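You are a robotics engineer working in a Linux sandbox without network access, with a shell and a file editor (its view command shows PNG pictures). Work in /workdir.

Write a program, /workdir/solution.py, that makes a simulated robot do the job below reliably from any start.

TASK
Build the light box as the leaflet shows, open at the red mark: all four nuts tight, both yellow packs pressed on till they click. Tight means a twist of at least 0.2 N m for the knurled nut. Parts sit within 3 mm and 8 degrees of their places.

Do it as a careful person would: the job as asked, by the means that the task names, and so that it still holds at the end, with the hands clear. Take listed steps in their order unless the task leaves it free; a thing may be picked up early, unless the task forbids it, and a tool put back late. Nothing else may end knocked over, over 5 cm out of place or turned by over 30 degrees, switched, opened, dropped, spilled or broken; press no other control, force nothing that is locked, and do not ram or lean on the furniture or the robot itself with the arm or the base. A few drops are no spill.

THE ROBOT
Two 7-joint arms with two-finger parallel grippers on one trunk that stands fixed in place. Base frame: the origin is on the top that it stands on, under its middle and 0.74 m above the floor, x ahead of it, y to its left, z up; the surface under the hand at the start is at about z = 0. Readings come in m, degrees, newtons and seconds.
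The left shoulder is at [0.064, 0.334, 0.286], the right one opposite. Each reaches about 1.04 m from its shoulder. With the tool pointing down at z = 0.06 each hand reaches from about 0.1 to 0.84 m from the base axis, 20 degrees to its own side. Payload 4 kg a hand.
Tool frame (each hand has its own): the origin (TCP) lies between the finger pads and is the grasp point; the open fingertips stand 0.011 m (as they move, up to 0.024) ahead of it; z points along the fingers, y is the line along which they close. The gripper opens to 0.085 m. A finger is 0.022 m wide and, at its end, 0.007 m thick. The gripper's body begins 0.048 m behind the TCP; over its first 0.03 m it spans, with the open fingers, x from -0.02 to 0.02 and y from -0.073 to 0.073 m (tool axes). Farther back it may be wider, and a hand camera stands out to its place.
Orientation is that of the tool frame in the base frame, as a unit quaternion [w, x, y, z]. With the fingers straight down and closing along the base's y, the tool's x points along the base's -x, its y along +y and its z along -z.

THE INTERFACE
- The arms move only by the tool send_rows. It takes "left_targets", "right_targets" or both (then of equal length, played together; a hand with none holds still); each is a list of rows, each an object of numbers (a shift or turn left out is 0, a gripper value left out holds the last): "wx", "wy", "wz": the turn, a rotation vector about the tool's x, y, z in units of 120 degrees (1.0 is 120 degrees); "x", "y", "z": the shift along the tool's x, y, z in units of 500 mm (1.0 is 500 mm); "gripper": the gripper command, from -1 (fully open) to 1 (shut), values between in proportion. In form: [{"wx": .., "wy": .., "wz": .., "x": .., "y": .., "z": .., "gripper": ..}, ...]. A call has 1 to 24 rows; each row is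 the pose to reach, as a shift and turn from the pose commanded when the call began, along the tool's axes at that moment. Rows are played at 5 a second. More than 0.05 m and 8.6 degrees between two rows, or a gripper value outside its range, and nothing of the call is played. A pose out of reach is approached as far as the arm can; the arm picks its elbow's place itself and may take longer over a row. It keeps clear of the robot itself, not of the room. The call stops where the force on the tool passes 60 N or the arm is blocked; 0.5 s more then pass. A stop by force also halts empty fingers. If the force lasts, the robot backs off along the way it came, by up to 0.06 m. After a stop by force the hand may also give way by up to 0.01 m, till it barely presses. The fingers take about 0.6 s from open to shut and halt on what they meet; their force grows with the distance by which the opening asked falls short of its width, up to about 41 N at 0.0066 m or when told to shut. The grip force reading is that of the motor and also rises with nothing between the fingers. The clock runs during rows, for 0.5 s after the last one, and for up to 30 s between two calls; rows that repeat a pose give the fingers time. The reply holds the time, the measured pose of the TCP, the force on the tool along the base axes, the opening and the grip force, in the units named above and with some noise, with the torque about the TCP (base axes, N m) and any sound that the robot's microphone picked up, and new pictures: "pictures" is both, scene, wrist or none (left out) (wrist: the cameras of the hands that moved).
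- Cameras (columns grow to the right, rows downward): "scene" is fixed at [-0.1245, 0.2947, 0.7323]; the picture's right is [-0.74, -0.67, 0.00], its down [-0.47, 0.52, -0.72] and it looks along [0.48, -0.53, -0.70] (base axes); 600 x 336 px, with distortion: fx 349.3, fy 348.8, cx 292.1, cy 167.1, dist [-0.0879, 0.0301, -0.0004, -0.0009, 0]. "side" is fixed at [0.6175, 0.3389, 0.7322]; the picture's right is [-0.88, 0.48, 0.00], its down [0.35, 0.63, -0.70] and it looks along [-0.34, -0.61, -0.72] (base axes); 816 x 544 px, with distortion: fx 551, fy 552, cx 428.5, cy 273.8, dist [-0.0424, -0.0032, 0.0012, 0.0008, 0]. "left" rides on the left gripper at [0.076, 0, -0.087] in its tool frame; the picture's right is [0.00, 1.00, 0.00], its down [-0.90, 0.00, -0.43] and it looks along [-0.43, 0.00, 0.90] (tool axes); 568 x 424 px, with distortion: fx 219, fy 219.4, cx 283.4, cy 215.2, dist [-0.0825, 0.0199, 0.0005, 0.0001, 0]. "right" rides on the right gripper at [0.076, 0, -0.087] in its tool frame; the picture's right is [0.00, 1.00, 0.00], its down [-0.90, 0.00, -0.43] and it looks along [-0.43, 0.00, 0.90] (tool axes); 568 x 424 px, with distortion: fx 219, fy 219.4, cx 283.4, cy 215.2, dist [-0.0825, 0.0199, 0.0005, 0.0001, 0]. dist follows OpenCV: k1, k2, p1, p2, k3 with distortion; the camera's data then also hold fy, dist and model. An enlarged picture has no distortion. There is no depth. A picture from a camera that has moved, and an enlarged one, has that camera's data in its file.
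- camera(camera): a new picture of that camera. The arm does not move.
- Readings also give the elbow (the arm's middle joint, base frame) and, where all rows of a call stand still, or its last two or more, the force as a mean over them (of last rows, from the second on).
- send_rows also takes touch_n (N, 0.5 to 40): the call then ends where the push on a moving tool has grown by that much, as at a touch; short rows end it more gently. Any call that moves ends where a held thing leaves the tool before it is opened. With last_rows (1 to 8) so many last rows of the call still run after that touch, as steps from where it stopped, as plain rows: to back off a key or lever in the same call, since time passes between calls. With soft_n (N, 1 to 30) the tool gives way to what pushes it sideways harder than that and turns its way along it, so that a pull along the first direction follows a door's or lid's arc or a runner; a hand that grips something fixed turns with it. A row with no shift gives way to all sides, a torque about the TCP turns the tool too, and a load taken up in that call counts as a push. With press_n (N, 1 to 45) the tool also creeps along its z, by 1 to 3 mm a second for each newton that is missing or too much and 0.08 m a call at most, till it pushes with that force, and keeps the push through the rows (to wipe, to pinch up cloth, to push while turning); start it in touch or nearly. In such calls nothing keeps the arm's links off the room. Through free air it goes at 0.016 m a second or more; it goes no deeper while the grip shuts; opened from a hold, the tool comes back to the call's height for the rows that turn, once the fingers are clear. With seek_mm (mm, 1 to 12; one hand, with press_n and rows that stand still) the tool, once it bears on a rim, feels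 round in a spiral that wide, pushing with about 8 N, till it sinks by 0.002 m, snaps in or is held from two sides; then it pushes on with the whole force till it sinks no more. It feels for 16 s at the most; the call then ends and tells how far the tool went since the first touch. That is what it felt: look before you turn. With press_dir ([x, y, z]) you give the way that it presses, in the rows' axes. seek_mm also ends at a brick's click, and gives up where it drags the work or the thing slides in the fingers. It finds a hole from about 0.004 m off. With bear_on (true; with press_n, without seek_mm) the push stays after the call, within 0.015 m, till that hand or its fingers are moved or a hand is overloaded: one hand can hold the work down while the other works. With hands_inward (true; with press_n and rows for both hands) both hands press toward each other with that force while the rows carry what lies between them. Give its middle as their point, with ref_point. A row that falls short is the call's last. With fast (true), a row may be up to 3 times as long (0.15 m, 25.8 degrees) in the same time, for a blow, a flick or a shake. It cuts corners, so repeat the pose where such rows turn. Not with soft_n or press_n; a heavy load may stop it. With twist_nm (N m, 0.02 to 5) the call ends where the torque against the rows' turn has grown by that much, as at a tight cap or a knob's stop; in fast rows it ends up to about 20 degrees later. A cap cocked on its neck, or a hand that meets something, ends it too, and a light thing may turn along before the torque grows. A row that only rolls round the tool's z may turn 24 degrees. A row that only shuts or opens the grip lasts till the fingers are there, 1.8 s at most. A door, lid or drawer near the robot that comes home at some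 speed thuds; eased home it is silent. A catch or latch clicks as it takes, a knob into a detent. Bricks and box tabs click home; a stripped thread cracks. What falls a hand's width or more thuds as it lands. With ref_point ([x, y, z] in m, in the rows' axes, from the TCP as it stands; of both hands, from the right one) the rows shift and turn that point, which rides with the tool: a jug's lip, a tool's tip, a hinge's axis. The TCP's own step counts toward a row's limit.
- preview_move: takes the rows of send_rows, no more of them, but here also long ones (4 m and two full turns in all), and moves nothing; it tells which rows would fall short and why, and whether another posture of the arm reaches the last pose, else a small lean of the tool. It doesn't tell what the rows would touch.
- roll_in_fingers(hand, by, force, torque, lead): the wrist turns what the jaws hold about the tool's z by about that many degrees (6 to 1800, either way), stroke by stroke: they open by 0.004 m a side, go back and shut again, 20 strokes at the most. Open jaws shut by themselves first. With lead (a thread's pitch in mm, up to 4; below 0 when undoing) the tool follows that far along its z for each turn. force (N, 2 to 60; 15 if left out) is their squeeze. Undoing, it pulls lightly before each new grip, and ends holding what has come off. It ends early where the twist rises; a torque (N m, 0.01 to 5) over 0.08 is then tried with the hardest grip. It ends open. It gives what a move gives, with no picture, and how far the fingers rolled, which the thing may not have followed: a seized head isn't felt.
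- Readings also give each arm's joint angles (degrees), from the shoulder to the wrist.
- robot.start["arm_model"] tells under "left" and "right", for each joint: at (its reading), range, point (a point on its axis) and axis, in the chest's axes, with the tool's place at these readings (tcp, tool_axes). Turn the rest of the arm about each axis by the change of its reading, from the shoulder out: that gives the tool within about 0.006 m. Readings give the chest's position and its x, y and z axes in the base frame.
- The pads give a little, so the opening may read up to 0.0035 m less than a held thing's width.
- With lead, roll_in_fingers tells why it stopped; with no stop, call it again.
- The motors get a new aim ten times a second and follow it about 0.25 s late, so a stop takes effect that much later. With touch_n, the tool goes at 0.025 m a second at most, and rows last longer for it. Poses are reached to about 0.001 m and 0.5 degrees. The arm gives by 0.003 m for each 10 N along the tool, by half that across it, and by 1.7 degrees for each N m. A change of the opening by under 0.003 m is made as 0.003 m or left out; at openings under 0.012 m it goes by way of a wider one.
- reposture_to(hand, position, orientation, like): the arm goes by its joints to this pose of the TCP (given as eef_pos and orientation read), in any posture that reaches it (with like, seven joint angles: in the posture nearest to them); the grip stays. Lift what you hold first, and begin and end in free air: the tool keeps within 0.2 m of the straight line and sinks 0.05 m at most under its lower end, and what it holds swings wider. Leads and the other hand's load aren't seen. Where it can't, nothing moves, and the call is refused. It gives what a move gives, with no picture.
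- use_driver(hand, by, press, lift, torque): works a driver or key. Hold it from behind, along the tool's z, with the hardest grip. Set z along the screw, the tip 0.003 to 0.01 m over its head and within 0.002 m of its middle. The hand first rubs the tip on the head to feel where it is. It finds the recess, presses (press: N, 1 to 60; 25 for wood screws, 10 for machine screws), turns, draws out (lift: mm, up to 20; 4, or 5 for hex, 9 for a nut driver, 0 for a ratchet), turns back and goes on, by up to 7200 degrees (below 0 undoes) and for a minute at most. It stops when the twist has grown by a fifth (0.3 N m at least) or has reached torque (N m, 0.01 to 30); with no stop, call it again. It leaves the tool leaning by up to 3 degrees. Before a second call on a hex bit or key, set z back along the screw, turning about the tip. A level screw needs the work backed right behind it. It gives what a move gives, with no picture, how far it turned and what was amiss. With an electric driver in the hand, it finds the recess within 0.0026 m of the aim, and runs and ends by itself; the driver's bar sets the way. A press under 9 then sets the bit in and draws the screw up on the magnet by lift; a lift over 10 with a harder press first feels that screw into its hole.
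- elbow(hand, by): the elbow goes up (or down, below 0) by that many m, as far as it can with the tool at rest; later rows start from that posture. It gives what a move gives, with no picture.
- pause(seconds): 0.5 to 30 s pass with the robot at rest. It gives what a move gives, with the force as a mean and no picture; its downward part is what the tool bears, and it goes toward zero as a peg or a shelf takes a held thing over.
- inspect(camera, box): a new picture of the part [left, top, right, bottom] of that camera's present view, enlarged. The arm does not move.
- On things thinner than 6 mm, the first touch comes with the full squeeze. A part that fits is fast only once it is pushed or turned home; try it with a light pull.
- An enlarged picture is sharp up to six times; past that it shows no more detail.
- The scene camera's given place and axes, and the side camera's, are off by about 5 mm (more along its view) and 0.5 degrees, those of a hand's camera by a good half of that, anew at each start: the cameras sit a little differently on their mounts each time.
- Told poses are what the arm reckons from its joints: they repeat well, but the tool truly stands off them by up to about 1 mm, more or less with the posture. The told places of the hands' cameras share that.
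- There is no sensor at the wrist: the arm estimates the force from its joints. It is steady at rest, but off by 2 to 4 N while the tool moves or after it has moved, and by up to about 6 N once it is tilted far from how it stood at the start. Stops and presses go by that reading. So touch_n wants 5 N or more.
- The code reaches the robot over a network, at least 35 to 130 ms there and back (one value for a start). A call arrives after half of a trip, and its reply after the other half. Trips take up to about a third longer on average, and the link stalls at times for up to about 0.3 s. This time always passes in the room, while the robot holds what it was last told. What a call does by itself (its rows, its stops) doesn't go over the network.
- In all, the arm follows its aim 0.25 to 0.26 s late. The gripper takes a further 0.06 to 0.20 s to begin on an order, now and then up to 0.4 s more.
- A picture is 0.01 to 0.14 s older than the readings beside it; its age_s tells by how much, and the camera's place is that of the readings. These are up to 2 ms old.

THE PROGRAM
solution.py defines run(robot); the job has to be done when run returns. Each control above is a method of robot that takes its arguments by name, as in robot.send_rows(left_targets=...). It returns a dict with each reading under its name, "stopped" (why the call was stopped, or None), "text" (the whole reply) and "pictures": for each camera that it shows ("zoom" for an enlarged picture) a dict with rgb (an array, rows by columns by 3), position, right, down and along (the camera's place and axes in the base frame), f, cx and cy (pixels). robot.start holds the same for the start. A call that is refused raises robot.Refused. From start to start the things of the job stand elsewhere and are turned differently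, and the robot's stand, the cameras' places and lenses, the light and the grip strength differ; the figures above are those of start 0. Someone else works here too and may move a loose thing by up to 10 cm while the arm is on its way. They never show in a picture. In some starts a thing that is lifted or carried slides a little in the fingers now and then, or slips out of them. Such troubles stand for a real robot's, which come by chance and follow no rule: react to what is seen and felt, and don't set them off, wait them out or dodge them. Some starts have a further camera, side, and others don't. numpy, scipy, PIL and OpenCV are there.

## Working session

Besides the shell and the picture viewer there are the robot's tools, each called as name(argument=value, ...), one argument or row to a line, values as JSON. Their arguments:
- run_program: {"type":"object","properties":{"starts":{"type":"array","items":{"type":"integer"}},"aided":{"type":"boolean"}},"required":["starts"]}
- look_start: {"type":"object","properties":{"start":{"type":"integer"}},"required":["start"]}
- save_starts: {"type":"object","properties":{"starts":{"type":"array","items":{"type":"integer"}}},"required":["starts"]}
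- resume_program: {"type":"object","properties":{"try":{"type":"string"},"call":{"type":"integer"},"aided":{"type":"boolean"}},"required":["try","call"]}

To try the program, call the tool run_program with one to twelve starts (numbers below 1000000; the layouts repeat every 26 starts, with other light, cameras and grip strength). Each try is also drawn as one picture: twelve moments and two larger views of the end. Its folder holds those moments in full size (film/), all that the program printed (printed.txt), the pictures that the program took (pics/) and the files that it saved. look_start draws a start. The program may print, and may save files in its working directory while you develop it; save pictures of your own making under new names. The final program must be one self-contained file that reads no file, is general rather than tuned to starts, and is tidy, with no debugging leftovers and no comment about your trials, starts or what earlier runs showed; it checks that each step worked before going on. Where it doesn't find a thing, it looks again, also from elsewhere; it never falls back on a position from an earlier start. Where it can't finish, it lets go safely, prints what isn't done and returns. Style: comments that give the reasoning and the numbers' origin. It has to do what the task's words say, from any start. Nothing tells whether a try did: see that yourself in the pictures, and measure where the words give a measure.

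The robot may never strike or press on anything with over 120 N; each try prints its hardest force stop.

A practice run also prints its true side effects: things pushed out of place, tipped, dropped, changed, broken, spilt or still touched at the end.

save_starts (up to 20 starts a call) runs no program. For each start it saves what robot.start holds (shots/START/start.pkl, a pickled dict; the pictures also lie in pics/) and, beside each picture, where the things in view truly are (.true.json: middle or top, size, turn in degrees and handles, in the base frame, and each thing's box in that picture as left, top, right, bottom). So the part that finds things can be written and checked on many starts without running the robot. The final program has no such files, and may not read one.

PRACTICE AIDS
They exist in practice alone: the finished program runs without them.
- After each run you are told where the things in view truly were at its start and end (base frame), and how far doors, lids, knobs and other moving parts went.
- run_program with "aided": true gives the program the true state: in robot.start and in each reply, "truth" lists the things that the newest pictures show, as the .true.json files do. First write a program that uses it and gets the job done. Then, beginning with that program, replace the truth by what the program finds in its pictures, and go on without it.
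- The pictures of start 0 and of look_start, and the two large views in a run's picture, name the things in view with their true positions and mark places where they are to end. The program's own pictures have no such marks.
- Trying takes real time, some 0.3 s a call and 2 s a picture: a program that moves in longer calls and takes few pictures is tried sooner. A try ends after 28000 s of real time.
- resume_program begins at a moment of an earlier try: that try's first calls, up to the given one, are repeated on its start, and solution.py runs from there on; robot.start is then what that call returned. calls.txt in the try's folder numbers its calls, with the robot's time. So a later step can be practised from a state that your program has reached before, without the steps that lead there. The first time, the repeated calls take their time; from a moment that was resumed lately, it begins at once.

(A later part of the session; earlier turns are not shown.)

```bash
cd /workdir && ls && wc -l src/* dev/*.py
```

```text
__pycache__
build.sh
dev
pics
resume.sh
runs
shots
solution.py
src
start0
view
    84 src/10_base.py
    71 src/20_shapes.py
   144 src/25_parts.py
   182 src/30_vision.py
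   125 src/40_arm.py
   164 src/50_scene.py
   154 src/60_plan.py
   198 src/70_job.py
   287 src/80_build.py
    12 dev/ck.py
    37 dev/colstat.py
     4 dev/ed.py
     4 dev/fits.py
    13 dev/layouts.py
    70 dev/lib0.py
   117 dev/log.py
     2 dev/neg.py
    14 dev/sheet.py
    15 dev/steps.py
    13 dev/sv.py
    26 dev/t_cal.py
    27 dev/t_cover.py
    17 dev/t_det.py
    29 dev/t_dims.py
    55 dev/t_dims2.py
    20 dev/t_plan.py
    17 dev/topdown.py
    56 dev/util.py
    31 dev/x1.py
    14 dev/x10.py
     6 dev/x11.py
     7 dev/x12.py
    15 dev/x13.py
    23 dev/x14.py
    28 dev/x15.py
    31 dev/x2.py
    70 dev/x3.py
    20 dev/x4.py
    20 dev/x5.py
    17 dev/x6.py
    28 dev/x7.py
    16 dev/x8.py
    17 dev/x9.py
  2300 total
```

```bash
cd /workdir && cat src/10_base.py src/20_shapes.py src/25_parts.py
```

```text
from itertools import islice

import cv2
import numpy as np
from scipy import fft
from scipy.ndimage import distance_transform_edt
from scipy.optimize import least_squares
from scipy.spatial.transform import Rotation

MM = 0.001
UP = np.array([0.0, 0.0, 1.0])


class Trouble(Exception):
    """A step went wrong in a way that its caller may try again."""


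# ---------------------------------------------------------------- geometry

def frame(p=(0, 0, 0), R=None):
    T = np.eye(4)
    T[:3, 3] = p
    if R is not None:
        T[:3, :3] = R
    return T


def rot(axis, degrees):
    return frame(R=Rotation.from_euler(axis, degrees, degrees=True).as_matrix())


def flat(x, y, z, yaw):
    return frame((x, y, z)) @ rot("z", yaw)


def shifted(T, d):
    return frame(d) @ T


def inv(T):
    return frame(-T[:3, :3].T @ T[:3, 3], T[:3, :3].T)


def apply(T, P):
    return np.asarray(P, float) @ T[:3, :3].T + T[:3, 3]


def twist(v):
    """Six numbers (shift in m, rotation vector in rad) as a frame."""
    return frame(v[:3], Rotation.from_rotvec(v[3:]).as_matrix())


def untwist(T):
    return np.r_[T[:3, 3], Rotation.from_matrix(T[:3, :3]).as_rotvec()]


def yaw_of(T):
    return np.degrees(np.arctan2(T[1, 0], T[0, 0]))


def upright(T):
    return flat(*T[:3, 3], yaw_of(T))


def wrap(angle, period=360.0):
    return (angle + period / 2) % period - period / 2


def apart(A, B):
    return np.linalg.norm(A[:2, 3] - B[:2, 3])


def unit(v):
    return v / np.maximum(np.linalg.norm(v, axis=-1, keepdims=True), 1e-12)


def hand_pose(p, yaw, lean=0.0):
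    """Fingers down, the hand camera on the side that yaw points to; lean tips
    the wrist toward the camera's side, about the line along which the jaws close."""
    return flat(*p, yaw) @ rot("y", lean) @ rot("x", 180)


def lean_of(T):
    return np.degrees(np.arctan2(-T[2, 0], -T[2, 2]))


# ---------------------------------------------------------------- shapes

def rectangle(lx, ly, x=0.0, y=0.0):
    return np.array([(-1, -1), (1, -1), (1, 1), (-1, 1)]) * [lx / 2, ly / 2] + [x, y]


def circle(diameter, x=0.0, y=0.0, n=24):
    a = np.arange(n) * 2 * np.pi / n
    return np.c_[np.cos(a), np.sin(a)] * diameter / 2 + [x, y]


class Solid:
    """An upright convex prism; it hides what is behind it and must not be run into."""

    def __init__(self, outline, z0, z1):
        side = np.roll(outline, -1, 0) - outline
        out = unit(np.c_[side[:, 1], -side[:, 0], np.zeros(len(side))])
        self.normals = np.vstack([out, UP, -UP])
        self.offsets = np.r_[(out[:, :2] * outline).sum(1), z1, -z0]
        self.corners = np.array([(x, y, z) for x, y in outline for z in (z0, z1)])

    def distance(self, P):
        return (P @ self.normals.T - self.offsets).max(-1)

    def hides(self, eye, P, grow):
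        start = self.normals @ eye - self.offsets - grow
        rate = (P - eye) @ self.normals.T
        t = -start / np.where(np.abs(rate) < 1e-9, 1e-9, rate)
        enter = np.where(rate < 0, t, -np.inf).max(1)
        leave = np.where(rate >= 0, t, np.inf).min(1)
        return (enter < leave) & (enter < 1) & (leave > 0)


class Shape:
    """A part as solids and as points along its edges, each with the edge's
    direction and the normals of the two faces that meet there.  The origin is
    the middle of the underside, x runs along the length."""

    def __init__(self):
        self.solids = []
        self.points = np.zeros((0, 4, 3))

    def edge(self, a, b, face1, face2, step):
        a, b = np.array(a, float), np.array(b, float)
        n = max(1, round(np.linalg.norm(b - a) / step))
        new = [(a + (b - a) * (i + 0.5) / n, unit(b - a), face1, face2) for i in range(n)]
        self.points = np.concatenate([self.points, np.array(new, float)])
        return self

    def rim(self, outline, z, step, up=1, out=1):
        """The edge round a top (up=1) or bottom face; out=-1 for a hole, 0 for a print."""
        for a, b in zip(outline, np.roll(outline, -1, 0)):
            side = unit(np.array([b[1] - a[1], a[0] - b[0], 0])) * out if out else UP
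            self.edge([*a, z], [*b, z], UP * up, side, step)
        return self

    def solid(self, outline, z0, z1):
        self.solids.append(Solid(outline, z0, z1))
        return self

    def sides(self, outline, z0, z1, step):
        faces = Solid(outline, z0, z1).normals[:-2]
        for i, corner in enumerate(outline):
            self.edge([*corner, z0], [*corner, z1], faces[i], faces[i - 1], step)
        return self

    def block(self, outline, z0, z1, step):
        self.solid(outline, z0, z1).rim(outline, z1, step).rim(outline, z0, step, up=-1)
        return self.sides(outline, z0, z1, step)


# Sizes were measured in enlarged pictures, heights also by touch.  Edges are a little
# rounded, so that a block's outline looks half a millimetre smaller than the block.
ROUNDED = 0.5 * MM
PLATE, RECESS_FLOOR, ROD_TOP = 14 * MM, 8 * MM, 156 * MM
POST_TOP, RAIL_TOP, BAR_TOP = 124 * MM, 132 * MM, 144 * MM
RODS = rectangle(180 * MM, 130 * MM)


def box_shape(length, width, height, step):
    return Shape().block(rectangle(length - ROUNDED, width - ROUNDED), 0, height, step)


def round_shape(diameter, z0, z1, chamfer=0.0):
    side, low, high = circle(diameter, n=48), z0 + chamfer, z1 - chamfer
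    shape = Shape().solid(side, z0, high).sides(side, low, high, 2 * MM)
    return shape.rim(circle(diameter - 2 * chamfer, n=48), z1, 5 * MM).rim(side, low, 5 * MM, up=-1)


def pack_shape(length=50 * MM, width=22 * MM, height=20 * MM, r=2.5 * MM):
    """The pack's edges are so round that only its silhouette is sharp."""
    shape = Shape().solid(rectangle(length - r, width - r), r / 2, height - r / 2)
    inner = rectangle(length - 2 * r, width - 2 * r)
    for a, b in zip(inner, np.roll(inner, -1, 0)):
        side = unit(np.array([b[1] - a[1], a[0] - b[0], 0]))
        for z, up in ((height - r, UP), (r, -UP)):
            faces = [side * np.cos(t) + up * np.sin(t) for t in np.linspace(0, np.pi / 2, 7)]
            for f, g in zip(faces, faces[1:]):
                out = unit(f + g) * r
                shape.edge(np.r_[a, z] + out, np.r_[b, z] + out, f, g, np.linalg.norm(b - a) / 16)
    return shape


def plate_shape():
    shape = box_shape(0.21, 0.16, PLATE, 6 * MM)
    for x, y in RODS:
        shape.solid(rectangle(8 * MM, 8 * MM, x, y), 0, ROD_TOP)
    return shape


def rods_shape(places):
    """The rods' threaded ends: 6 mm thick, chamfered to 4 mm."""
    shape = Shape()
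    for x, y in places:
        thread = circle(6 * MM, x, y)
        shape.solid(thread, 0, ROD_TOP - 1.5 * MM).sides(thread, POST_TOP, ROD_TOP - 1.5 * MM, MM)
        shape.rim(circle(4 * MM, x, y), ROD_TOP, MM)
    return shape


def post_shape():
    half, groove, core, height = 12 * MM, 2.25 * MM, 7.6 * MM, 110 * MM
    side = np.array([(-half, -half), (-groove, -half), (-groove, -core), (groove, -core), (groove, -half)])
    section = np.vstack([side @ rot("z", -a)[:2, :2] for a in (0, 90, 180, 270)])
    shape = Shape().solid(rectangle(2 * half, 2 * half), 0, height)
    shape.rim(section, height, 1.5 * MM).rim(rectangle(8.7 * MM, 8.7 * MM), height, 1.5 * MM, out=-1)
    shape.rim(section, 0, 1.5 * MM, up=-1)
    faces = shape.solids[0].normals[:4]
    for i in range(4):
        for k, other in ((0, faces[i - 1]), (1, faces[i]), (4, faces[i])):
            shape.edge([*section[5 * i + k], 0], [*section[5 * i + k], height], faces[i], other, 6 * MM)
    return shape


def panel_shape(length, height=108 * MM):
    """Seen edge on, a panel shows its length only by its short edges, so these get more points."""
    shape = box_shape(length, 3.3 * MM, height, 3 * MM)
    for x in (-1, 1):
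        for z, up in ((0, -UP), (height, UP)):
            end = x * (length - ROUNDED) / 2
            shape.edge([end, -MM, z], [end, MM, z], up, [x, 0, 0], 0.25 * MM)
    return shape


def strip_shape(length, height):
    shape = box_shape(length, 24 * MM, height, 3 * MM)
    for x in (-1, 1):
        shape.rim(circle(8 * MM, x * (length / 2 - 12 * MM), n=16), height, MM, out=-1)
    return shape


def bar_shape():
    shape = strip_shape(204 * MM, 12 * MM)
    for x in (-1, 1):
        shape.rim(rectangle(8 * MM, 8 * MM, x * 12 * MM), 12 * MM, MM, out=0)
    return shape


def nut_shape():
    return round_shape(26 * MM, 4 * MM, 16 * MM).rim(circle(8 * MM, n=16), 16 * MM, MM, out=-1)


# Colours as mean and spread of log red/green, log green/blue and log green, each less that of
# the wooden table, which takes out the camera's cast and gain.  Measured over many pictures.
COLOURS = {"wood": ((0.02, 0.03, -0.15), (0.06, 0.06, 0.6)),
           "mark": ((0.64, -0.22, -0.55), (0.25, 0.12, 0.5)),
           "base": ((-0.29, -0.19, 0.2), (0.05, 0.05, 0.5)),
           "puck": ((-0.11, -0.15, 0.05), (0.04, 0.05, 0.45)),
           "post": ((-0.16, -0.29, -0.1), (0.06, 0.06, 0.6)),
           "backdrop": ((-0.33, -0.46, -0.85), (0.08, 0.08, 0.5)),
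           "diffuser": ((-0.15, -0.27, -0.25), (0.07, 0.1, 0.6)),
           "rail": ((0.55, 0.15, -0.45), (0.18, 0.25, 0.6)),
           "light bar": ((-0.16, -0.29, -0.85), (0.06, 0.07, 0.5)),
           "nut": ((-0.02, 0.38, -0.05), (0.13, 0.15, 0.7)),
           "pack": ((0.05, 0.95, -0.2), (0.15, 0.35, 0.7))}


class Kind:
    """A kind of part.  It looks the same after a turn by symmetry (a fine step stands for round)
    and may stand at the heights in feet: on its holder or on the table.  The jaws open by spare
    a side and take it bite below its top, at one of the grips (offset along it, turn)."""

    def __init__(self, name, shape, size, symmetry, feet=(0,), bite=0, spare=0, grips=((0, 0),)):
        self.name, self.shape, self.symmetry, self.grips = name, shape, symmetry, grips
        self.length, self.width, self.height = np.array(size) * MM
        self.feet, self.bite, self.spare = np.array(feet) * MM, bite * MM, spare * MM
        self.round = symmetry < 90
        self.outline = circle(self.width) if self.round else rectangle(self.length, self.width)
        self.body = Solid(self.outline, 0, self.height)
        self.corners = Solid(rectangle(self.length, self.width), 0, self.height).corners
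        # Points just inside the part: from any side they show its colour.
        self.skin = np.c_[np.vstack([self.outline * 0.6, self.outline * 0.4]),
                          [self.height - min(self.height / 8, 0.012)] * 2 * len(self.outline)]


BASE = Kind("base", plate_shape(), (210, 160, 14), 180)
PUCK = Kind("puck", round_shape(0.05, 0, 0.024, MM), (50, 50, 24), 15, bite=15, spare=7)
POST = Kind("post", post_shape(), (24, 24, 110), 90, (10, 0), bite=32, spare=7)
BACKDROP = Kind("backdrop", panel_shape(0.164), (164, 3, 108), 180, (5,), bite=40, spare=10, grips=[(20, 0)])
DIFFUSER = Kind("diffuser", panel_shape(0.114), (114, 3, 108), 180, (5,), bite=40, spare=10)
RAIL = Kind("rail", strip_shape(0.154, 0.008), (154, 24, 8), 180, (12, 0), bite=7.5, spare=5)
BAR = Kind("light bar", bar_shape(), (204, 24, 12), 180, (12, 0), bite=10, spare=5,
           grips=[(offset, 0) for offset in (0, -20, 20, -42, 42)])
NUT = Kind("nut", nut_shape(), (26, 26, 16), 15, bite=13, spare=6)
PACK = Kind("pack", pack_shape(), (50, 22, 20), 180, bite=14, spare=6, grips=[(0, 0), (0, 90)])
PANELS = BACKDROP, DIFFUSER
RECESS = Shape().rim(circle(51.5 * MM, n=48), PLATE, 5 * MM, out=-1)
SLOT = Shape().solid(rectangle(0.18, 0.04), -0.005, 0.022)


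class Thing:
    def __init__(self, kind, pose):
        self.kind, self.pose = kind, pose
```

```bash
cd /workdir && cat src/30_vision.py src/40_arm.py
```

```text
# ---------------------------------------------------------------- pictures

class View:
    """A picture with its camera.  mount is the measured error of the told camera place."""

    def __init__(self, picture, mount=np.eye(4), blockers=()):
        self.rgb = np.asarray(picture["rgb"], np.float32)
        self.size = np.array(self.rgb.shape[1::-1])
        self.focal = np.array([picture["f"], picture.get("fy", picture["f"])])
        self.centre = np.array([picture["cx"], picture["cy"]])
        self.dist = picture.get("dist", np.zeros(5))
        axes = np.array([picture[k] for k in ("right", "down", "along")]).T
        self.told = frame(picture["position"], Rotation.from_matrix(axes).as_matrix())
        self.mount, self.blockers = mount, list(blockers)
        self._slopes = {}

    @property
    def pose(self):
        return self.told @ self.mount

    def project(self, P):
        Q = apply(inv(self.pose), P)
        depth = np.maximum(Q[..., 2], 1e-6)
        # The lens formula folds back far outside the picture, so clip there.
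        x, y = np.clip(Q[..., 0] / depth, -2.2, 2.2), np.clip(Q[..., 1] / depth, -2.2, 2.2)
        k1, k2, p1, p2 = self.dist[:4]
        r = x * x + y * y
        g = 1 + k1 * r + k2 * r * r
        return np.stack([x * g + 2 * p1 * x * y + p2 * (r + 2 * x * x),
                         y * g + p1 * (r + 2 * y * y) + 2 * p2 * x * y], -1) * self.focal + self.centre

    def shows(self, P, others=(), border=4):
        uv = self.project(P)
        seen = ((uv > border) & (uv < self.size - 1 - border)).all(-1)
        eye = self.pose[:3, 3]
        for shape, T, grow in [(s, T, 1.5 * MM) for s, T in self.blockers] + list(others):
            back = inv(T)
            for solid in shape.solids:
                seen[seen] = ~solid.hides(apply(back, eye), apply(back, P[seen]), grow)
        return seen

    def slopes(self, level):
        """Gradients of brightness and of two colour ratios at 1/2**level of the size.
        Ratios don't change in a shadow, so they count more than brightness."""
        if level not in self._slopes:
            small = cv2.GaussianBlur(self.rgb, (0, 0), 0.8)
            for _ in range(level):
                small = cv2.pyrDown(small)
            r, g, b = np.moveaxis(np.log(small + 20), -1, 0)
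            layers = np.dstack([g, 2.5 * (r - g), 2 * (g - b)])
            self._slopes[level] = np.stack([cv2.Sobel(layers, cv2.CV_32F, *d, scale=1 / 8)
                                            for d in ((1, 0), (0, 1))], -1)
        return self._slopes[level]


def sample(image, uv):
    flat_uv = np.float32(uv).reshape(len(uv), -1, 2)
    got = cv2.remap(image, flat_uv[..., 0], flat_uv[..., 1], cv2.INTER_LINEAR, borderMode=cv2.BORDER_REPLICATE)
    return got.reshape(uv.shape[:-1] + image.shape[2:])


def outline_in(view, shape, T, axes, others):
    """The shape's visible edge points: pixels, edge normals, and how the pixels
    move with each of the given twists of the shape."""
    P, along, face1, face2 = np.moveaxis(shape.points, 1, 0)
    ray = unit(apply(inv(T), view.pose[:3, 3]) - P)
    a, b, bend = (face1 * ray).sum(1), (face2 * ray).sum(1), (face1 * face2).sum(1)
    # The facets of a round side show no edge except along its silhouette.
    keep = np.where((bend > 0.9) & (bend < 0.9999), a * b < 0, np.maximum(a, b) > 0.02)
    keep &= np.abs((along * ray).sum(1)) < 0.985
    P, along = P[keep], along[keep]
    keep = view.shows(apply(T, P), [(shape, T, -0.6 * MM)] + [(s, S, 1 * MM) for s, S in others])
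    P, along = P[keep], along[keep]
    uv = view.project(apply(T, P))
    tangent = unit(view.project(apply(T, P + along * 1e-4)) - uv)
    moves = [(view.project(apply(T @ twist(a * 1e-4), P)) - uv) / 1e-4 for a in axes]
    return uv, tangent[:, ::-1] * [1, -1], np.stack(moves, -1)


def edge_strength(view, level, uv, normal):
    """0 to 1: how clearly an edge with this normal runs through each pixel."""
    slopes = view.slopes(level)
    at = np.clip(np.rint(uv / 2 ** level).astype(int), 0, np.array(slopes.shape[1::-1]) - 1)
    g = slopes[at[..., 1], at[..., 0]]
    nx, ny = np.float32(normal[..., :1]), np.float32(normal[..., 1:])
    across = np.sqrt(((g[..., 0] * nx + g[..., 1] * ny) ** 2).sum(-1))
    along = np.sqrt(((g[..., 1] * nx - g[..., 0] * ny) ** 2).sum(-1))
    net = np.maximum(across - along, 0)
    return net / (net + 0.06)


def nearest_edges(view, uv, normal, reach):
    """For each point the sub-pixel distance to the best edge across it, and whether there is one."""
    steps = np.arange(-reach - 1.5, reach + 1.6, 0.5)
    tangent = normal[:, ::-1] * [1, -1]
    line = uv[:, None] + steps[:, None] * normal[:, None]
    profile = sum(sample(view.rgb, line + t * tangent[:, None]) for t in (-2, -1, 0, 1, 2)) / 5
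    change = profile[:, 4:] + profile[:, 3:-1] - profile[:, 1:-3] - profile[:, :-4]
    slope = np.linalg.norm(change, axis=-1) / 3
    left, mid, right = slope[:, :-2], slope[:, 1:-1], slope[:, 2:]
    steps = steps[3:-3]
    merit = np.where((mid >= left) & (mid > right), np.sqrt(mid), 0) * np.exp(-0.7 * (steps / reach) ** 2)
    i, k = np.arange(len(uv)), merit.argmax(1)
    a, b, c = left[i, k], mid[i, k], right[i, k]
    offset = steps[k] + 0.25 * (a - c) / np.minimum(a - 2 * b + c, -1e-6)
    # Grain gives slopes of about one grey level a pixel.
    return offset, (merit[i, k] > 0) & (b > 2.0 + 0.008 * profile.mean((1, 2)))


X, Y, Z, ROLL, PITCH, YAW = np.eye(6)
DEG = np.radians(1)


class Fit:
    """quality is the share of the visible edge points that lie on an edge; hold is the
    mean square of how far these move with each freedom, which says how well it is fixed."""

    def __init__(self, pose, quality=0.0, hold=None):
        self.pose, self.quality, self.hold = pose, quality, hold


def search(views, shape, T, freedom, others):
    """Coarse-to-fine search of the pose over the ranges in freedom; the few best poses."""
    axes, ranges = np.array([a for a, _ in freedom]), np.array([r for _, r in freedom])
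    seen = [(v,) + outline_in(v, shape, T, axes, others) for v in views]
    seen = [(v, uv[::k], n[::k], J[::k]) for v, uv, n, J in seen if len(uv) for k in [1 + len(uv) // 160]]
    if not seen:
        return []
    pixels = np.sqrt(np.mean(np.concatenate([(J ** 2).sum(1) for _, _, _, J in seen]), 0))
    level = 0
    while level < 4 and np.prod(2 * np.ceil(ranges * pixels / 2 ** level / 1.5) + 1) > 5000:
        level += 1
    step = 1.5 * 2 ** level / pixels
    grid = [np.linspace(-r, r, 2 * int(np.ceil(r / s)) + 1) * (r > 0.4 * s) for r, s in zip(ranges, step)]
    tries = np.stack(np.meshgrid(*[np.unique(g) for g in grid]), -1).reshape(-1, len(axes))
    around = np.stack(np.meshgrid(*[(-1, 0, 1)] * len(axes)), -1).reshape(-1, len(axes))
    while True:
        score = sum(edge_strength(v, level, uv + np.einsum("nik,mk->mni", J, tries), n).sum(1)
                    for v, uv, n, J in seen)
        best = []
        for k in np.argsort(-score)[:300]:
            if len(best) < 6 and all(np.abs((tries[k] - b) / step).max() > 1.6 for b in best):
                best.append(tries[k])
        if level == 0:
            return [T @ twist(b @ axes) for b in best[:3]]
        level, step = level - 1, step / 2
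        tries = np.concatenate([b + around * step for b in best])


def refine(views, shape, T, freedom, others):
    axes, ranges = np.array([a for a, _ in freedom]), np.array([r for _, r in freedom])
    for reach in (4, 3, 2.5, 2, 2):
        rows = [(np.einsum("ni,nik->nk", n, J),) + nearest_edges(v, uv, n, reach)
                for v in views for uv, n, J in [outline_in(v, shape, T, axes, others)] if len(uv)]
        if not rows:
            return Fit(T)
        A, offset, found = (np.concatenate(c) for c in zip(*rows))
        move = np.zeros(len(axes))
        for _ in range(4):
            w = found / (1 + ((offset - A @ move) / (0.3 * reach)) ** 2) ** 2
            # The weak prior keeps a freedom that the picture says nothing about where it was.
            move = np.linalg.solve((A.T * w) @ A + np.diag(9 / ranges ** 2), (A.T * w) @ offset)
        T = T @ twist(move @ axes)
    # The few extra points in the divisor keep a mostly hidden shape from scoring well.
    return Fit(T, np.sum(found & (np.abs(offset - A @ move) < 1.2)) / (len(offset) + 2), (A.T * w) @ A / (w.sum() + 2))


def fit(views, shape, T, freedom, others=()):
    """Lay a shape's edges on those in the pictures.  freedom lists (twist, range) in the shape's own axes."""
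    fits = [refine(views, shape, S, freedom, others) for S in search(views, shape, T, freedom, others)]
    return max(fits, key=lambda f: f.quality, default=Fit(T))


def on_table(reach, turn=0.0):
    return [(X, reach), (Y, reach)] + ([(YAW, turn * DEG)] if turn else [])


def about(T, freedom):
    """Twists given in the frame T, as twists in the frame that T is given in."""
    return [(untwist(T @ twist(a * 1e-4) @ inv(T)) / 1e-4, r) for a, r in freedom]


# ---------------------------------------------------------------- the arm

# From the arm model: the right shoulder, and the lengths of upper arm, forearm and wrist to TCP.
SHOULDER = np.array([0.06, -0.33, 0.286])
UPPER_ARM, FOREARM, HAND_LENGTH = 0.4208, 0.3143, 0.3095
ELBOW = 0.088  # the housings round it reach 0.084 m from the told point
OPEN = 0.085


def azimuth(p):
    return np.degrees(np.arctan2(p[1] - SHOULDER[1], p[0] - SHOULDER[0]))


def posture(T, side=1):
    """Joint angles for a hand pose with the elbow up, in the upright plane through
    shoulder and wrist, where it can't swing into the wall.  side is -1 for the left arm."""
    wrist = T[:3, 3] - HAND_LENGTH * T[:3, 2] - SHOULDER * [1, side, 1]
    heading, d = np.degrees(np.arctan2(wrist[1], wrist[0])), np.linalg.norm(wrist)

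    def angle(p, q, opposite):
        return np.degrees(np.arccos(np.clip((p * p + q * q - opposite ** 2) / (2 * p * q), -1, 1)))

    elbow = 180 - angle(UPPER_ARM, FOREARM, d)
    shoulder = np.degrees(np.arccos(wrist[2] / d)) - angle(UPPER_ARM, d, FOREARM)
    rest = inv(rot("z", heading) @ rot("y", shoulder + elbow)) @ T @ rot("z", 180)
    a, b, c = Rotation.from_matrix(rest[:3, :3]).as_euler("ZYZ", degrees=True)
    if abs(a) > 90:
        a, b, c = wrap(a + 180), -b, wrap(c + 180)
    return np.array([heading * side, shoulder, 0, elbow, -a * side, b, -c * side])


def links(q):
    """Elbow and hand frames of the right arm in such a posture."""
    elbow = frame(SHOULDER) @ rot("z", q[0]) @ rot("y", q[1]) @ frame(UP * UPPER_ARM)
    wrist = elbow @ rot("y", q[3]) @ frame(UP * FOREARM) @ rot("z", -q[4]) @ rot("y", q[5])
    return elbow, wrist @ frame(UP * HAND_LENGTH) @ rot("z", 180 - q[6])


def tips_ahead(opening):
    """How far the fingertips stand ahead of the TCP: 11 mm when open, 24 mm when shut, on 57 mm links."""
    return 0.011 + 0.057 * (np.sqrt(1 - (0.64 - (OPEN - opening) / 0.114) ** 2) - 0.768)


def hand_balls(opening):
    """The hand as balls (x, y, z, radius in the tool frame), sized from pictures of it."""
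    h, t = opening / 2 / MM, tips_ahead(opening) / MM
    half = [(x, h + 3.5, t - z, 4) for x in (-7, 0, 7) for z in (4, 12, 22, 32)]
    half += [(x, h + y, t - z, 9) for x in (-6, 6) for y, z in ((10, 42), (20, 54))]
    half += [(0, 50 + h / 4, -55, 14), (0, 50 + h / 4, -78, 14), (0, 30, -62, 21)]
    half += [(-42, 8, -112, 24), (55, 25, -175, 30)]
    axis = [(0, 0, -z, 42) for z in (92, 120, 150)] + [(0, 0, -z, 50) for z in (190, 230, 270, 310)]
    return np.array(half + [(x, -y, z, r) for x, y, z, r in half] + axis + [(52, 0, -112, 18), (82, 0, -98, 23)]) * MM


class Dropped(Trouble):
    """The held part has left the jaws."""


class Refused(Trouble):
    """The robot wouldn't carry out a call; nothing has moved."""


class Arm:
    """The right arm.  Rows count from the pose last commanded, which is kept as aim."""

    def __init__(self, robot):
        self.robot, self.state = robot, dict(robot.start)
        self.aim = self.pose
        self.holding = None  # the width of what the jaws hold
        self.heard = ""

    def call(self, control, aim=None, **arguments):
        try:
            reply = getattr(self.robot, control)(**arguments)
        except self.robot.Refused as refusal:
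            raise Refused(f"{control} was refused: {refusal}")
        self.state.update(reply)
        self.heard += " ".join(line for line in reply["text"].splitlines() if line.startswith("heard"))
        self.aim = self.pose if reply["stopped"] or aim is None else aim
        if self.holding and self.opening < min(self.holding / 3, self.holding - 2 * MM):
            self.holding = None
            raise Dropped("the part slipped out of the jaws")
        return reply["stopped"]

    @property
    def pose(self):
        w, x, y, z = self.state["right_orientation"]
        return frame(self.state["right_eef_pos"], Rotation.from_quat([x, y, z, w]).as_matrix())

    @property
    def opening(self):
        return self.state["right_grip_width"]

    @property
    def force(self):
        """How hard the tool bears down."""
        return self.state["right_contact_force"][2]

    def reposture(self, T, hand="right"):
        x, y, z, w = Rotation.from_matrix(T[:3, :3]).as_quat().tolist()
        return self.call("reposture_to", T if hand == "right" else self.aim, hand=hand, position=T[:3, 3].tolist(),
                         orientation=[w, x, y, z], like=posture(T, 1 if hand == "right" else -1).tolist())

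    def play(self, poses, **options):
        rows = [dict(zip(("x", "y", "z", "wx", "wy", "wz"),
                         (untwist(inv(self.aim) @ T) / np.repeat([0.5, 120 * DEG], 3)).tolist())) for T in poses]
        return self.call("send_rows", None if "press_n" in options else poses[-1], right_targets=rows, **options)

    def move(self, T, step=0.02, **options):
        """A straight line to T, step metres (or four times as many radians) a row."""
        start = self.aim
        way = untwist(inv(start) @ T)
        n = max(1, int(np.ceil(max(np.linalg.norm(way[:3]), np.linalg.norm(way[3:]) / 4) / step)))
        poses = [start @ twist(way * (i + 1) / n) for i in range(n)]
        for i in range(0, n, 24):
            stopped = self.play(poses[i:i + 24], **options)
            if stopped:
                return stopped
        return None

    def grip(self, opening):
        self.holding = None
        self.call("send_rows", self.aim, right_targets=[{"gripper": float(np.clip(1 - 2 * opening / OPEN, -1, 1))}])
```

```bash
cd /workdir && cat src/50_scene.py src/60_plan.py
```

```text
# ---------------------------------------------------------------- finding things

CELL = 2 * MM
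TABLE = np.stack(np.meshgrid(np.arange(384) * CELL - 0.04, np.arange(640) * CELL - 0.82, [0.0], indexing="ij"), -1)[:, :, 0]


def tints(rgb):
    r, g, b = np.moveaxis(np.log(rgb + 6), -1, 0)
    return np.stack([r - g, g - b, g], -1)


def wood_tint(view):
    """The table's colour: the median of the bright, tan pixels over the work place."""
    P = TABLE[70:270:4, 200:460:4].reshape(-1, 3)
    t = tints(sample(view.rgb, view.project(P[view.shows(P)]))[:, None])[:, 0]
    return np.median(t[(t[:, 0] > 0.05) & (t[:, 0] < 0.5) & (t[:, 1] > 0.15) & (t[:, 1] < 0.8) & (t[:, 2] > 4.2)], 0)


def likeness(rgb, wood, colour):
    mean, spread = COLOURS[colour]
    return np.float32(np.exp(-0.5 * (((tints(rgb) - wood - mean) / spread) ** 2).sum(-1)))


def colour_at(views, wood, colour, P, others=()):
    """How well the colour fits at these points, as a mean over the views that show them."""
    got = [likeness(sample(v.rgb, v.project(Q)), wood, colour) for v in views
           for Q in [P[v.shows(P, [(s, T, 2 * MM) for s, T in others])]] if len(Q)]
    return np.concatenate(got).mean() if got else 0.0


def covered(view, bodies, grow):
    """A mask of the pixels that these bodies cover, grow pixels wider."""
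    mask = np.zeros(view.rgb.shape[:2], np.uint8)
    for shape, T in bodies:
        for solid in shape.solids:
            cv2.fillConvexPoly(mask, cv2.convexHull(np.int32(np.rint(view.project(apply(T, solid.corners))))), 1)
    return np.float32(cv2.dilate(mask, np.ones((2 * grow + 1,) * 2)))


def laid_out(view, image, P):
    """The image's values where the points P show, and 0 outside of it."""
    uv = np.float32(view.project(P))
    return cv2.remap(np.float32(image), uv[..., 0], uv[..., 1], cv2.INTER_LINEAR)


def overlay(views, wood, kind, foot, others):
    """All views laid on the plane of the part's top, where only things of that height
    agree: edges (strength and doubled angle as a complex number), and the part's colour."""
    edges, paint, total, most = 0, 0, 0, 1e-9
    P = TABLE + UP * (foot + kind.height)
    for view in views:
        clear = laid_out(view, 1 - covered(view, view.blockers + others, 2), P)
        weight = cv2.erode(clear, np.ones((3, 3))) / ((P - view.pose[:3, 3]) ** 2).sum(-1) ** 2
        layers = laid_out(view, tints(cv2.GaussianBlur(view.rgb, (0, 0), 0.6) + 14) * [2.5, 2, 1], P)
        slope = sum(cv2.Sobel(layers, cv2.CV_32F, *d, scale=1 / 8) * k for d, k in (((0, 1), 1), ((1, 0), 1j)))
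        tensor = (slope ** 2).sum(-1)
        edges += weight * tensor / (np.abs(tensor) + 0.05 ** 2)
        paint += weight * laid_out(view, likeness(view.rgb, wood, kind.name), TABLE + UP * (foot + kind.skin[0, 2]))
        total, most = total + weight, np.maximum(most, weight)
    # What one view alone shows may be at any height, so it counts half.
    return edges / (total + most), paint / (total + most)


def sightings(views, wood, kind, foot, others, count):
    """Poses where the outline of the part's top lies on edges and holds its colour, best first."""
    edges, paint = (fft.fft2(np.complex64(m)) for m in overlay(views, wood, kind, foot, others))
    rim = np.moveaxis(Shape().rim(kind.outline, 0, CELL / 2).points, 1, 0)
    step = min(np.degrees(3 * CELL / kind.length), 15)
    best, best_yaw = np.zeros(edges.shape), np.zeros(edges.shape)

    def matched(spectrum, P, values):
        pattern = np.zeros(spectrum.shape, np.complex64)
        np.add.at(pattern, tuple(np.rint(P[:, :2] / CELL).astype(int).T), values / len(P))
        return np.maximum(fft.ifft2(spectrum * np.conj(fft.fft2(pattern))).real, 0)

    for yaw in [0] if kind.round else np.arange(0, kind.symmetry, step):
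        T = rot("z", yaw)
        normal = apply(T, rim[3]) @ [1, 1j, 0]
        inside = np.vstack([apply(T, rim[0]) * k for k in (0.4, 0.55, 0.7)])
        score = matched(edges, apply(T, rim[0]), normal ** 2) * matched(paint, inside, 1.0)
        best, best_yaw = np.maximum(best, score), np.where(score > best, yaw, best_yaw)
    peaks = np.argwhere((best == cv2.dilate(best, np.ones((9, 9)))) & (best > 0.015))
    peaks = sorted(map(tuple, peaks), key=lambda at: -best[at])[:count]
    return [flat(*TABLE[at][:2], foot, best_yaw[at]) for at in peaks]


def standing(kind, reach, turn):
    """The freedom of a loose part; a panel also leans in its slot."""
    lean = about(frame(UP * kind.height), [(ROLL, 3 * DEG)]) if kind in PANELS else []
    return on_table(reach, 0 if kind.round else turn) + lean


def overlap(a, b):
    """Whether the middle line of one thing runs through the other."""
    def inside(p, q):
        line = apply(inv(q.pose) @ p.pose, np.outer(np.linspace(-0.4, 0.4, 17), [p.kind.length, 0, 0]))
        return ((np.abs(line[:, :2]) < [q.kind.length / 2 + 4 * MM, q.kind.width / 2 + 8 * MM]).all(1)).any()
    return inside(a, b) or inside(b, a)


def rated(views, wood, kind, T, freedom, others):
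    """The part fitted near T.  In many pictures real parts scored over 0.75 and look-alikes under 0.7."""
    found = fit(views, kind.shape, T, freedom, list(others) + [(SLOT, T)] * (kind in PANELS))
    found.quality *= min(colour_at(views, wood, kind.name, apply(found.pose, kind.skin), others) / 0.2, 1)
    return found


def detect(views, wood, kind, count, known):
    """Up to count parts of a kind that are none of the known things."""
    others = [(t.kind.shape, t.pose) for t in known]
    fits = []
    for foot in kind.feet:
        for T in sightings(views, wood, kind, foot, others, count + 4):
            P = apply(T, kind.skin)
            near = sorted(views, key=lambda v: np.linalg.norm(v.pose[:3, 3] - P[0]) / (v.shows(P).mean() + 1e-3))
            fits.append(rated(near[:3], wood, kind, T, standing(kind, 6 * MM, 3), others))
    things = []
    for found in sorted(fits, key=lambda f: -f.quality):
        thing = Thing(kind, found.pose)
        if found.quality > 0.68 and not any(overlap(thing, t) for t in known + things):
            things.append(thing)
    return things[:count]


class Clutter:
    """Wall, leaflet and whatever else stands around: all the space through which
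    no view shows the table or a known body.  That errs on the large side."""
    STEP = 3 * CELL

    def __init__(self, views, wood, bodies):
        floor, levels = TABLE[::3, ::3], np.arange(60) * self.STEP
        free = np.zeros((len(levels),) + floor.shape[:2], bool)
        votes = np.zeros(floor.shape[:2])
        for view in views:
            table = cv2.erode(np.float32(likeness(view.rgb, wood, "wood") > 0.2), np.ones((3, 3)))
            known, clear = covered(view, bodies, 4), 1 - covered(view, view.blockers, 3)
            free |= np.array([laid_out(view, np.maximum(table, known) * clear, floor + UP * z) > 0.5 for z in levels])
            votes += laid_out(view, (2 * table - 1) * (1 - known) * clear, floor)
        # Nothing hangs over the table, so above a free place all is free.  Specks are noise.
        height = np.uint8((~np.logical_or.accumulate(free)).sum(0))
        height = cv2.morphologyEx(cv2.medianBlur(height, 5), cv2.MORPH_CLOSE, np.ones((3, 3)))
        # The leaflet at the far side slopes back at 60 degrees, which views from the front can't carve.
        behind = np.zeros(height.shape[1])
        for x, row in zip(floor[:, 0, 0], height):
            behind = (behind + 1) * (row > 0)
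            if x > 0.45:
                row[:] = np.minimum(row, 0.08 / self.STEP + 2.2 * behind)
        solid = height[..., None] > np.arange(len(levels))
        self.gaps = (distance_transform_edt(~solid) - distance_transform_edt(solid)) * self.STEP
        self.bare = distance_transform_edt((votes > 0) & (height == 0)) * self.STEP
        # By touch, the wall stands at least 8 mm behind where the table seems to end.
        self.wall = np.median([floor[0, row.argmax(), 1] for row in height == 0 if row.any()]) - 8 * MM

    def cells(self, P):
        return tuple(np.clip(np.rint((P - TABLE[0, 0]) / self.STEP).astype(int), 0, np.array(self.gaps.shape) - 1).T)

    def distance(self, P):
        return self.gaps[self.cells(P)]

    def bare_table(self, P):
        """How far the bare table reaches round these points."""
        return self.bare[self.cells(P)[:2]]


# ---------------------------------------------------------------- planning

CRUISE = 0.195  # hand and load cross the table above this: 35 mm over the finished box


def raised(T, load=()):
    """T moved up until fingertips and load (points in the tool frame) are at cruising height."""
    lowest = apply(T, [(-0.011, 0, 0.024), (0.011, 0, 0.024), *load])[:, 2].min()
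    return shifted(T, UP * max(CRUISE - lowest, 0))


def reachable(T):
    """Within the joints' ranges (elbow 2 to 145, wrist 117 and 175 degrees), with a margin."""
    q = posture(T)
    return 22 < q[3] < 143 and abs(q[5]) < 113 and abs(q[6]) < 170 and (abs(q[4]) < 60 or abs(q[5]) > 25)


class Grip:
    """The hand in a part's frame: as it comes, and once the jaws are shut.  The two
    differ by the skew, through which the closing jaws turn a part that lies on the table."""

    def __init__(self, kind, lean=0, offset=0, turn=0, skew=0):
        self.span = kind.length if turn else kind.width
        a, s = np.radians(abs(lean)), np.radians(abs(skew))
        # The hand leans about a point 8 mm behind the fingertips, which goes
        # up so that the corners of the 22 mm wide fingers come no lower.
        pads = hand_pose(UP * (kind.height - kind.bite + (8 * np.cos(a) + 11 * np.sin(a)) * MM), turn, lean)
        hand = pads @ frame([0, 0, 8 * MM - tips_ahead(self.span)])
        self.coming, self.shut = (flat(offset * MM, 0, 0, angle) @ hand for angle in (skew, 0))
        self.opening = self.span / np.cos(s) + (22 * MM / np.cos(a) + kind.bite * np.tan(a)) * np.tan(s) + 2 * kind.spare
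        self.load = apply(inv(self.shut), kind.corners)
        balls = hand_balls(min(self.opening, OPEN))
        self.fits = self.opening <= OPEN and (kind.body.distance(apply(self.coming, balls[:, :3])) > balls[:, 3] + MM).all()


class Room:
    """What the arm must not run into."""

    def __init__(self):
        # The robot's own parts: the right arm's column, the parked left arm, the camera mast.
        self.fixed = [Solid(circle(0.105, *SHOULDER[:2], n=12), 0, 0.34),
                      Solid(circle(0.15, SHOULDER[0], -SHOULDER[1], n=12), 0, 0.8),
                      Solid(circle(0.15, 0.03, 0, n=12), 0, 0.12),
                      Solid(circle(0.11, -0.02, 0, n=12), 0, 0.8)]
        self.wall, self.clutter, self.base = -np.inf, None, None
        self.loose, self.built = [], []

    def bodies(self, but=None):
        """Shape and pose of each known part; built parts are kept in the base's frame."""
        found = [(t.kind.shape, t.pose) for t in self.loose if t is not but]
        found += [(t.kind.shape, self.base @ t.pose) for t in self.built if t is not but]
        return found + ([] if self.base is None else [(BASE.shape, self.base)])

    def box(self):
        """The base with what is built on it, as one coarse shape."""
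        shape = plate_shape()
        for t in self.built:
            outline, z = t.kind.outline @ t.pose[:2, :2].T + t.pose[:2, 3], t.pose[2, 3]
            shape.block(outline, z, z + t.kind.height, 8 * MM)
        return shape

    def clearance(self, poses, opening, load=(), but=None):
        """The least gaps that hand, elbow and load leave at these hand poses: to what
        is known for sure, and to the clutter, which may be smaller than it seems."""
        balls = np.vstack([hand_balls(opening)] + [(*p, 0) for p in load])
        P = np.vstack([np.vstack([apply(T, balls[:, :3]), links(posture(T))[0][:3, 3]]) for T in poses])
        radius = np.tile(np.r_[balls[:, 3], ELBOW], len(poses))
        # Only fingers and load may come close to the table.
        gap = np.minimum(P[:, 2] + 0.02 * (radius < 5 * MM), P[:, 1] - self.wall)
        for solid in self.fixed:
            gap = np.minimum(gap, solid.distance(P))
        low = P[:, 2] - radius < CRUISE
        for shape, T in self.bodies(but):
            Q = apply(inv(T), P[low])
            for solid in shape.solids:
                gap[low] = np.minimum(gap[low], solid.distance(Q))
        near = P[:, 2] < 0.45
        return (gap - radius).min(), (self.clutter.distance(P[near]) - radius[near]).min() if self.clutter else 1

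    def best_turn(self, thing, pose, grip, hand):
        """Of the poses that are the same to the part, the one where the hand (given
        in its frame) can best come straight down.  Returns a cost and that pose."""
        best = np.inf, None
        for turn in range(0, 360, thing.kind.symmetry):
            S = pose @ rot("z", turn)
            low, high = S @ hand, raised(S @ hand, grip.load)
            # Prefer the wrist near the middle of its range, and the arm not swung round behind its column.
            q = np.abs(posture(low))
            cost = q[6] / 100 + max(q[0] - 80, 0) / 10
            if cost < best[0] and reachable(low) and reachable(high):
                way = [shifted(low, UP * z) for z in np.arange(0, high[2, 3] - low[2, 3] + 0.02, 0.02)]
                swung = () if np.allclose(hand, grip.shut) else grip.load
                gap, doubtful = self.clearance(way, grip.opening, swung, but=thing)
                cost += np.inf if gap < 2 * MM else 8 * max(1 - min(gap, doubtful) / (15 * MM), 0) ** 2
                if cost < best[0]:
                    best = cost, S
        return best

    def plan(self, thing, goals, skews=(0,)):
        """A grip that suits the thing and one of the goals: its cost and (grip, pose to take it at,
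        pose to put it at).  The hand leans only as far as the arm's reach or an obstacle asks for."""
        best, kind = (np.inf, None), thing.kind
        choices = [(abs(lean) / 8 + rank * 0.7 + abs(skew) / 8, lean, *where, skew)
                   for lean in range(-54, 49, 6) for rank, where in enumerate(kind.grips) for skew in skews]
        for cost, *choice in sorted(choices):
            if cost >= best[0]:
                break
            grip = Grip(kind, *choice)
            taking, source = self.best_turn(thing, upright(thing.pose), grip, grip.coming) if grip.fits else (np.inf, None)
            for goal in goals if cost + taking < best[0] else ():
                putting, target = self.best_turn(thing, goal, grip, grip.shut)
                if cost + taking + putting < best[0]:
                    best = cost + taking + putting, (grip, source, target)
        return best

    def free_spots(self, thing):
        """Poses on bare table with room for the fingers, those at a handy distance from the shoulder first."""
        kind = thing.kind
        line = np.outer(np.linspace(-0.5, 0.5, 9), [kind.length - kind.width, 0, 0])
        places = TABLE[60:270:10, ::10].reshape(-1, 3)
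        rank = np.abs(np.linalg.norm(places[:, :2] - SHOULDER[:2], axis=1) - 0.33)
        for p in places[np.argsort(rank + 0.2 * np.linalg.norm(places - thing.pose[:3, 3], axis=1))]:
            for turn in (0,) if kind.round else (0, 45, -45, 90):
                T = flat(*p, azimuth(p) + turn)
                P, room = apply(T, line) + UP * 0.013, kind.width / 2 + 0.022
                if P[:, 1].min() > self.wall + 0.09 and self.clutter.bare_table(P).min() > room and all(
                        solid.distance(apply(inv(S), P)).min() > room for shape, S in self.bodies() for solid in shape.solids):
                    yield T

    def way_is_clear(self, A, B, opening, load):
        a, b = posture(A), posture(B)
        poses = [links(a + (b - a) * t)[1] for t in np.linspace(0, 1, 19)]
        ends = np.minimum(np.array(self.clearance([A, B], opening, load)) - MM, [12 * MM, 0])
        return all(self.clearance(poses, opening, load) >= ends)

    def route(self, A, B, opening, load):
        """The fewest stops that bring the hand from A to B.  Detours lead over the middle of the work place,
        where the wrist has room to turn, or past the wall with the upper arm upright or leaning back."""
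        a, b = posture(A), posture(B)
        if self.way_is_clear(A, B, opening, load):
            return [B]
        stops = [raised(links([heading, upper, 0, fore - upper, 0, 180 - fore, turn])[1], load)
                 for heading in (20, a[0], b[0]) for upper, fore in ((8, 115), (0, 120), (-15, 118)) for turn in (a[6], b[6])]
        stops = [T for T in stops if reachable(T) and min(self.clearance([T], opening, load)) > 12 * MM]
        ways = [[A]]
        for way in ways:
            for T in [T for T in stops if self.way_is_clear(way[-1], T, opening, load)]:
                if self.way_is_clear(T, B, opening, load):
                    return way[1:] + [T, B]
                stops = [S for S in stops if S is not T]
                ways.append(way + [T])
        raise Trouble("the arm found no free way")
```

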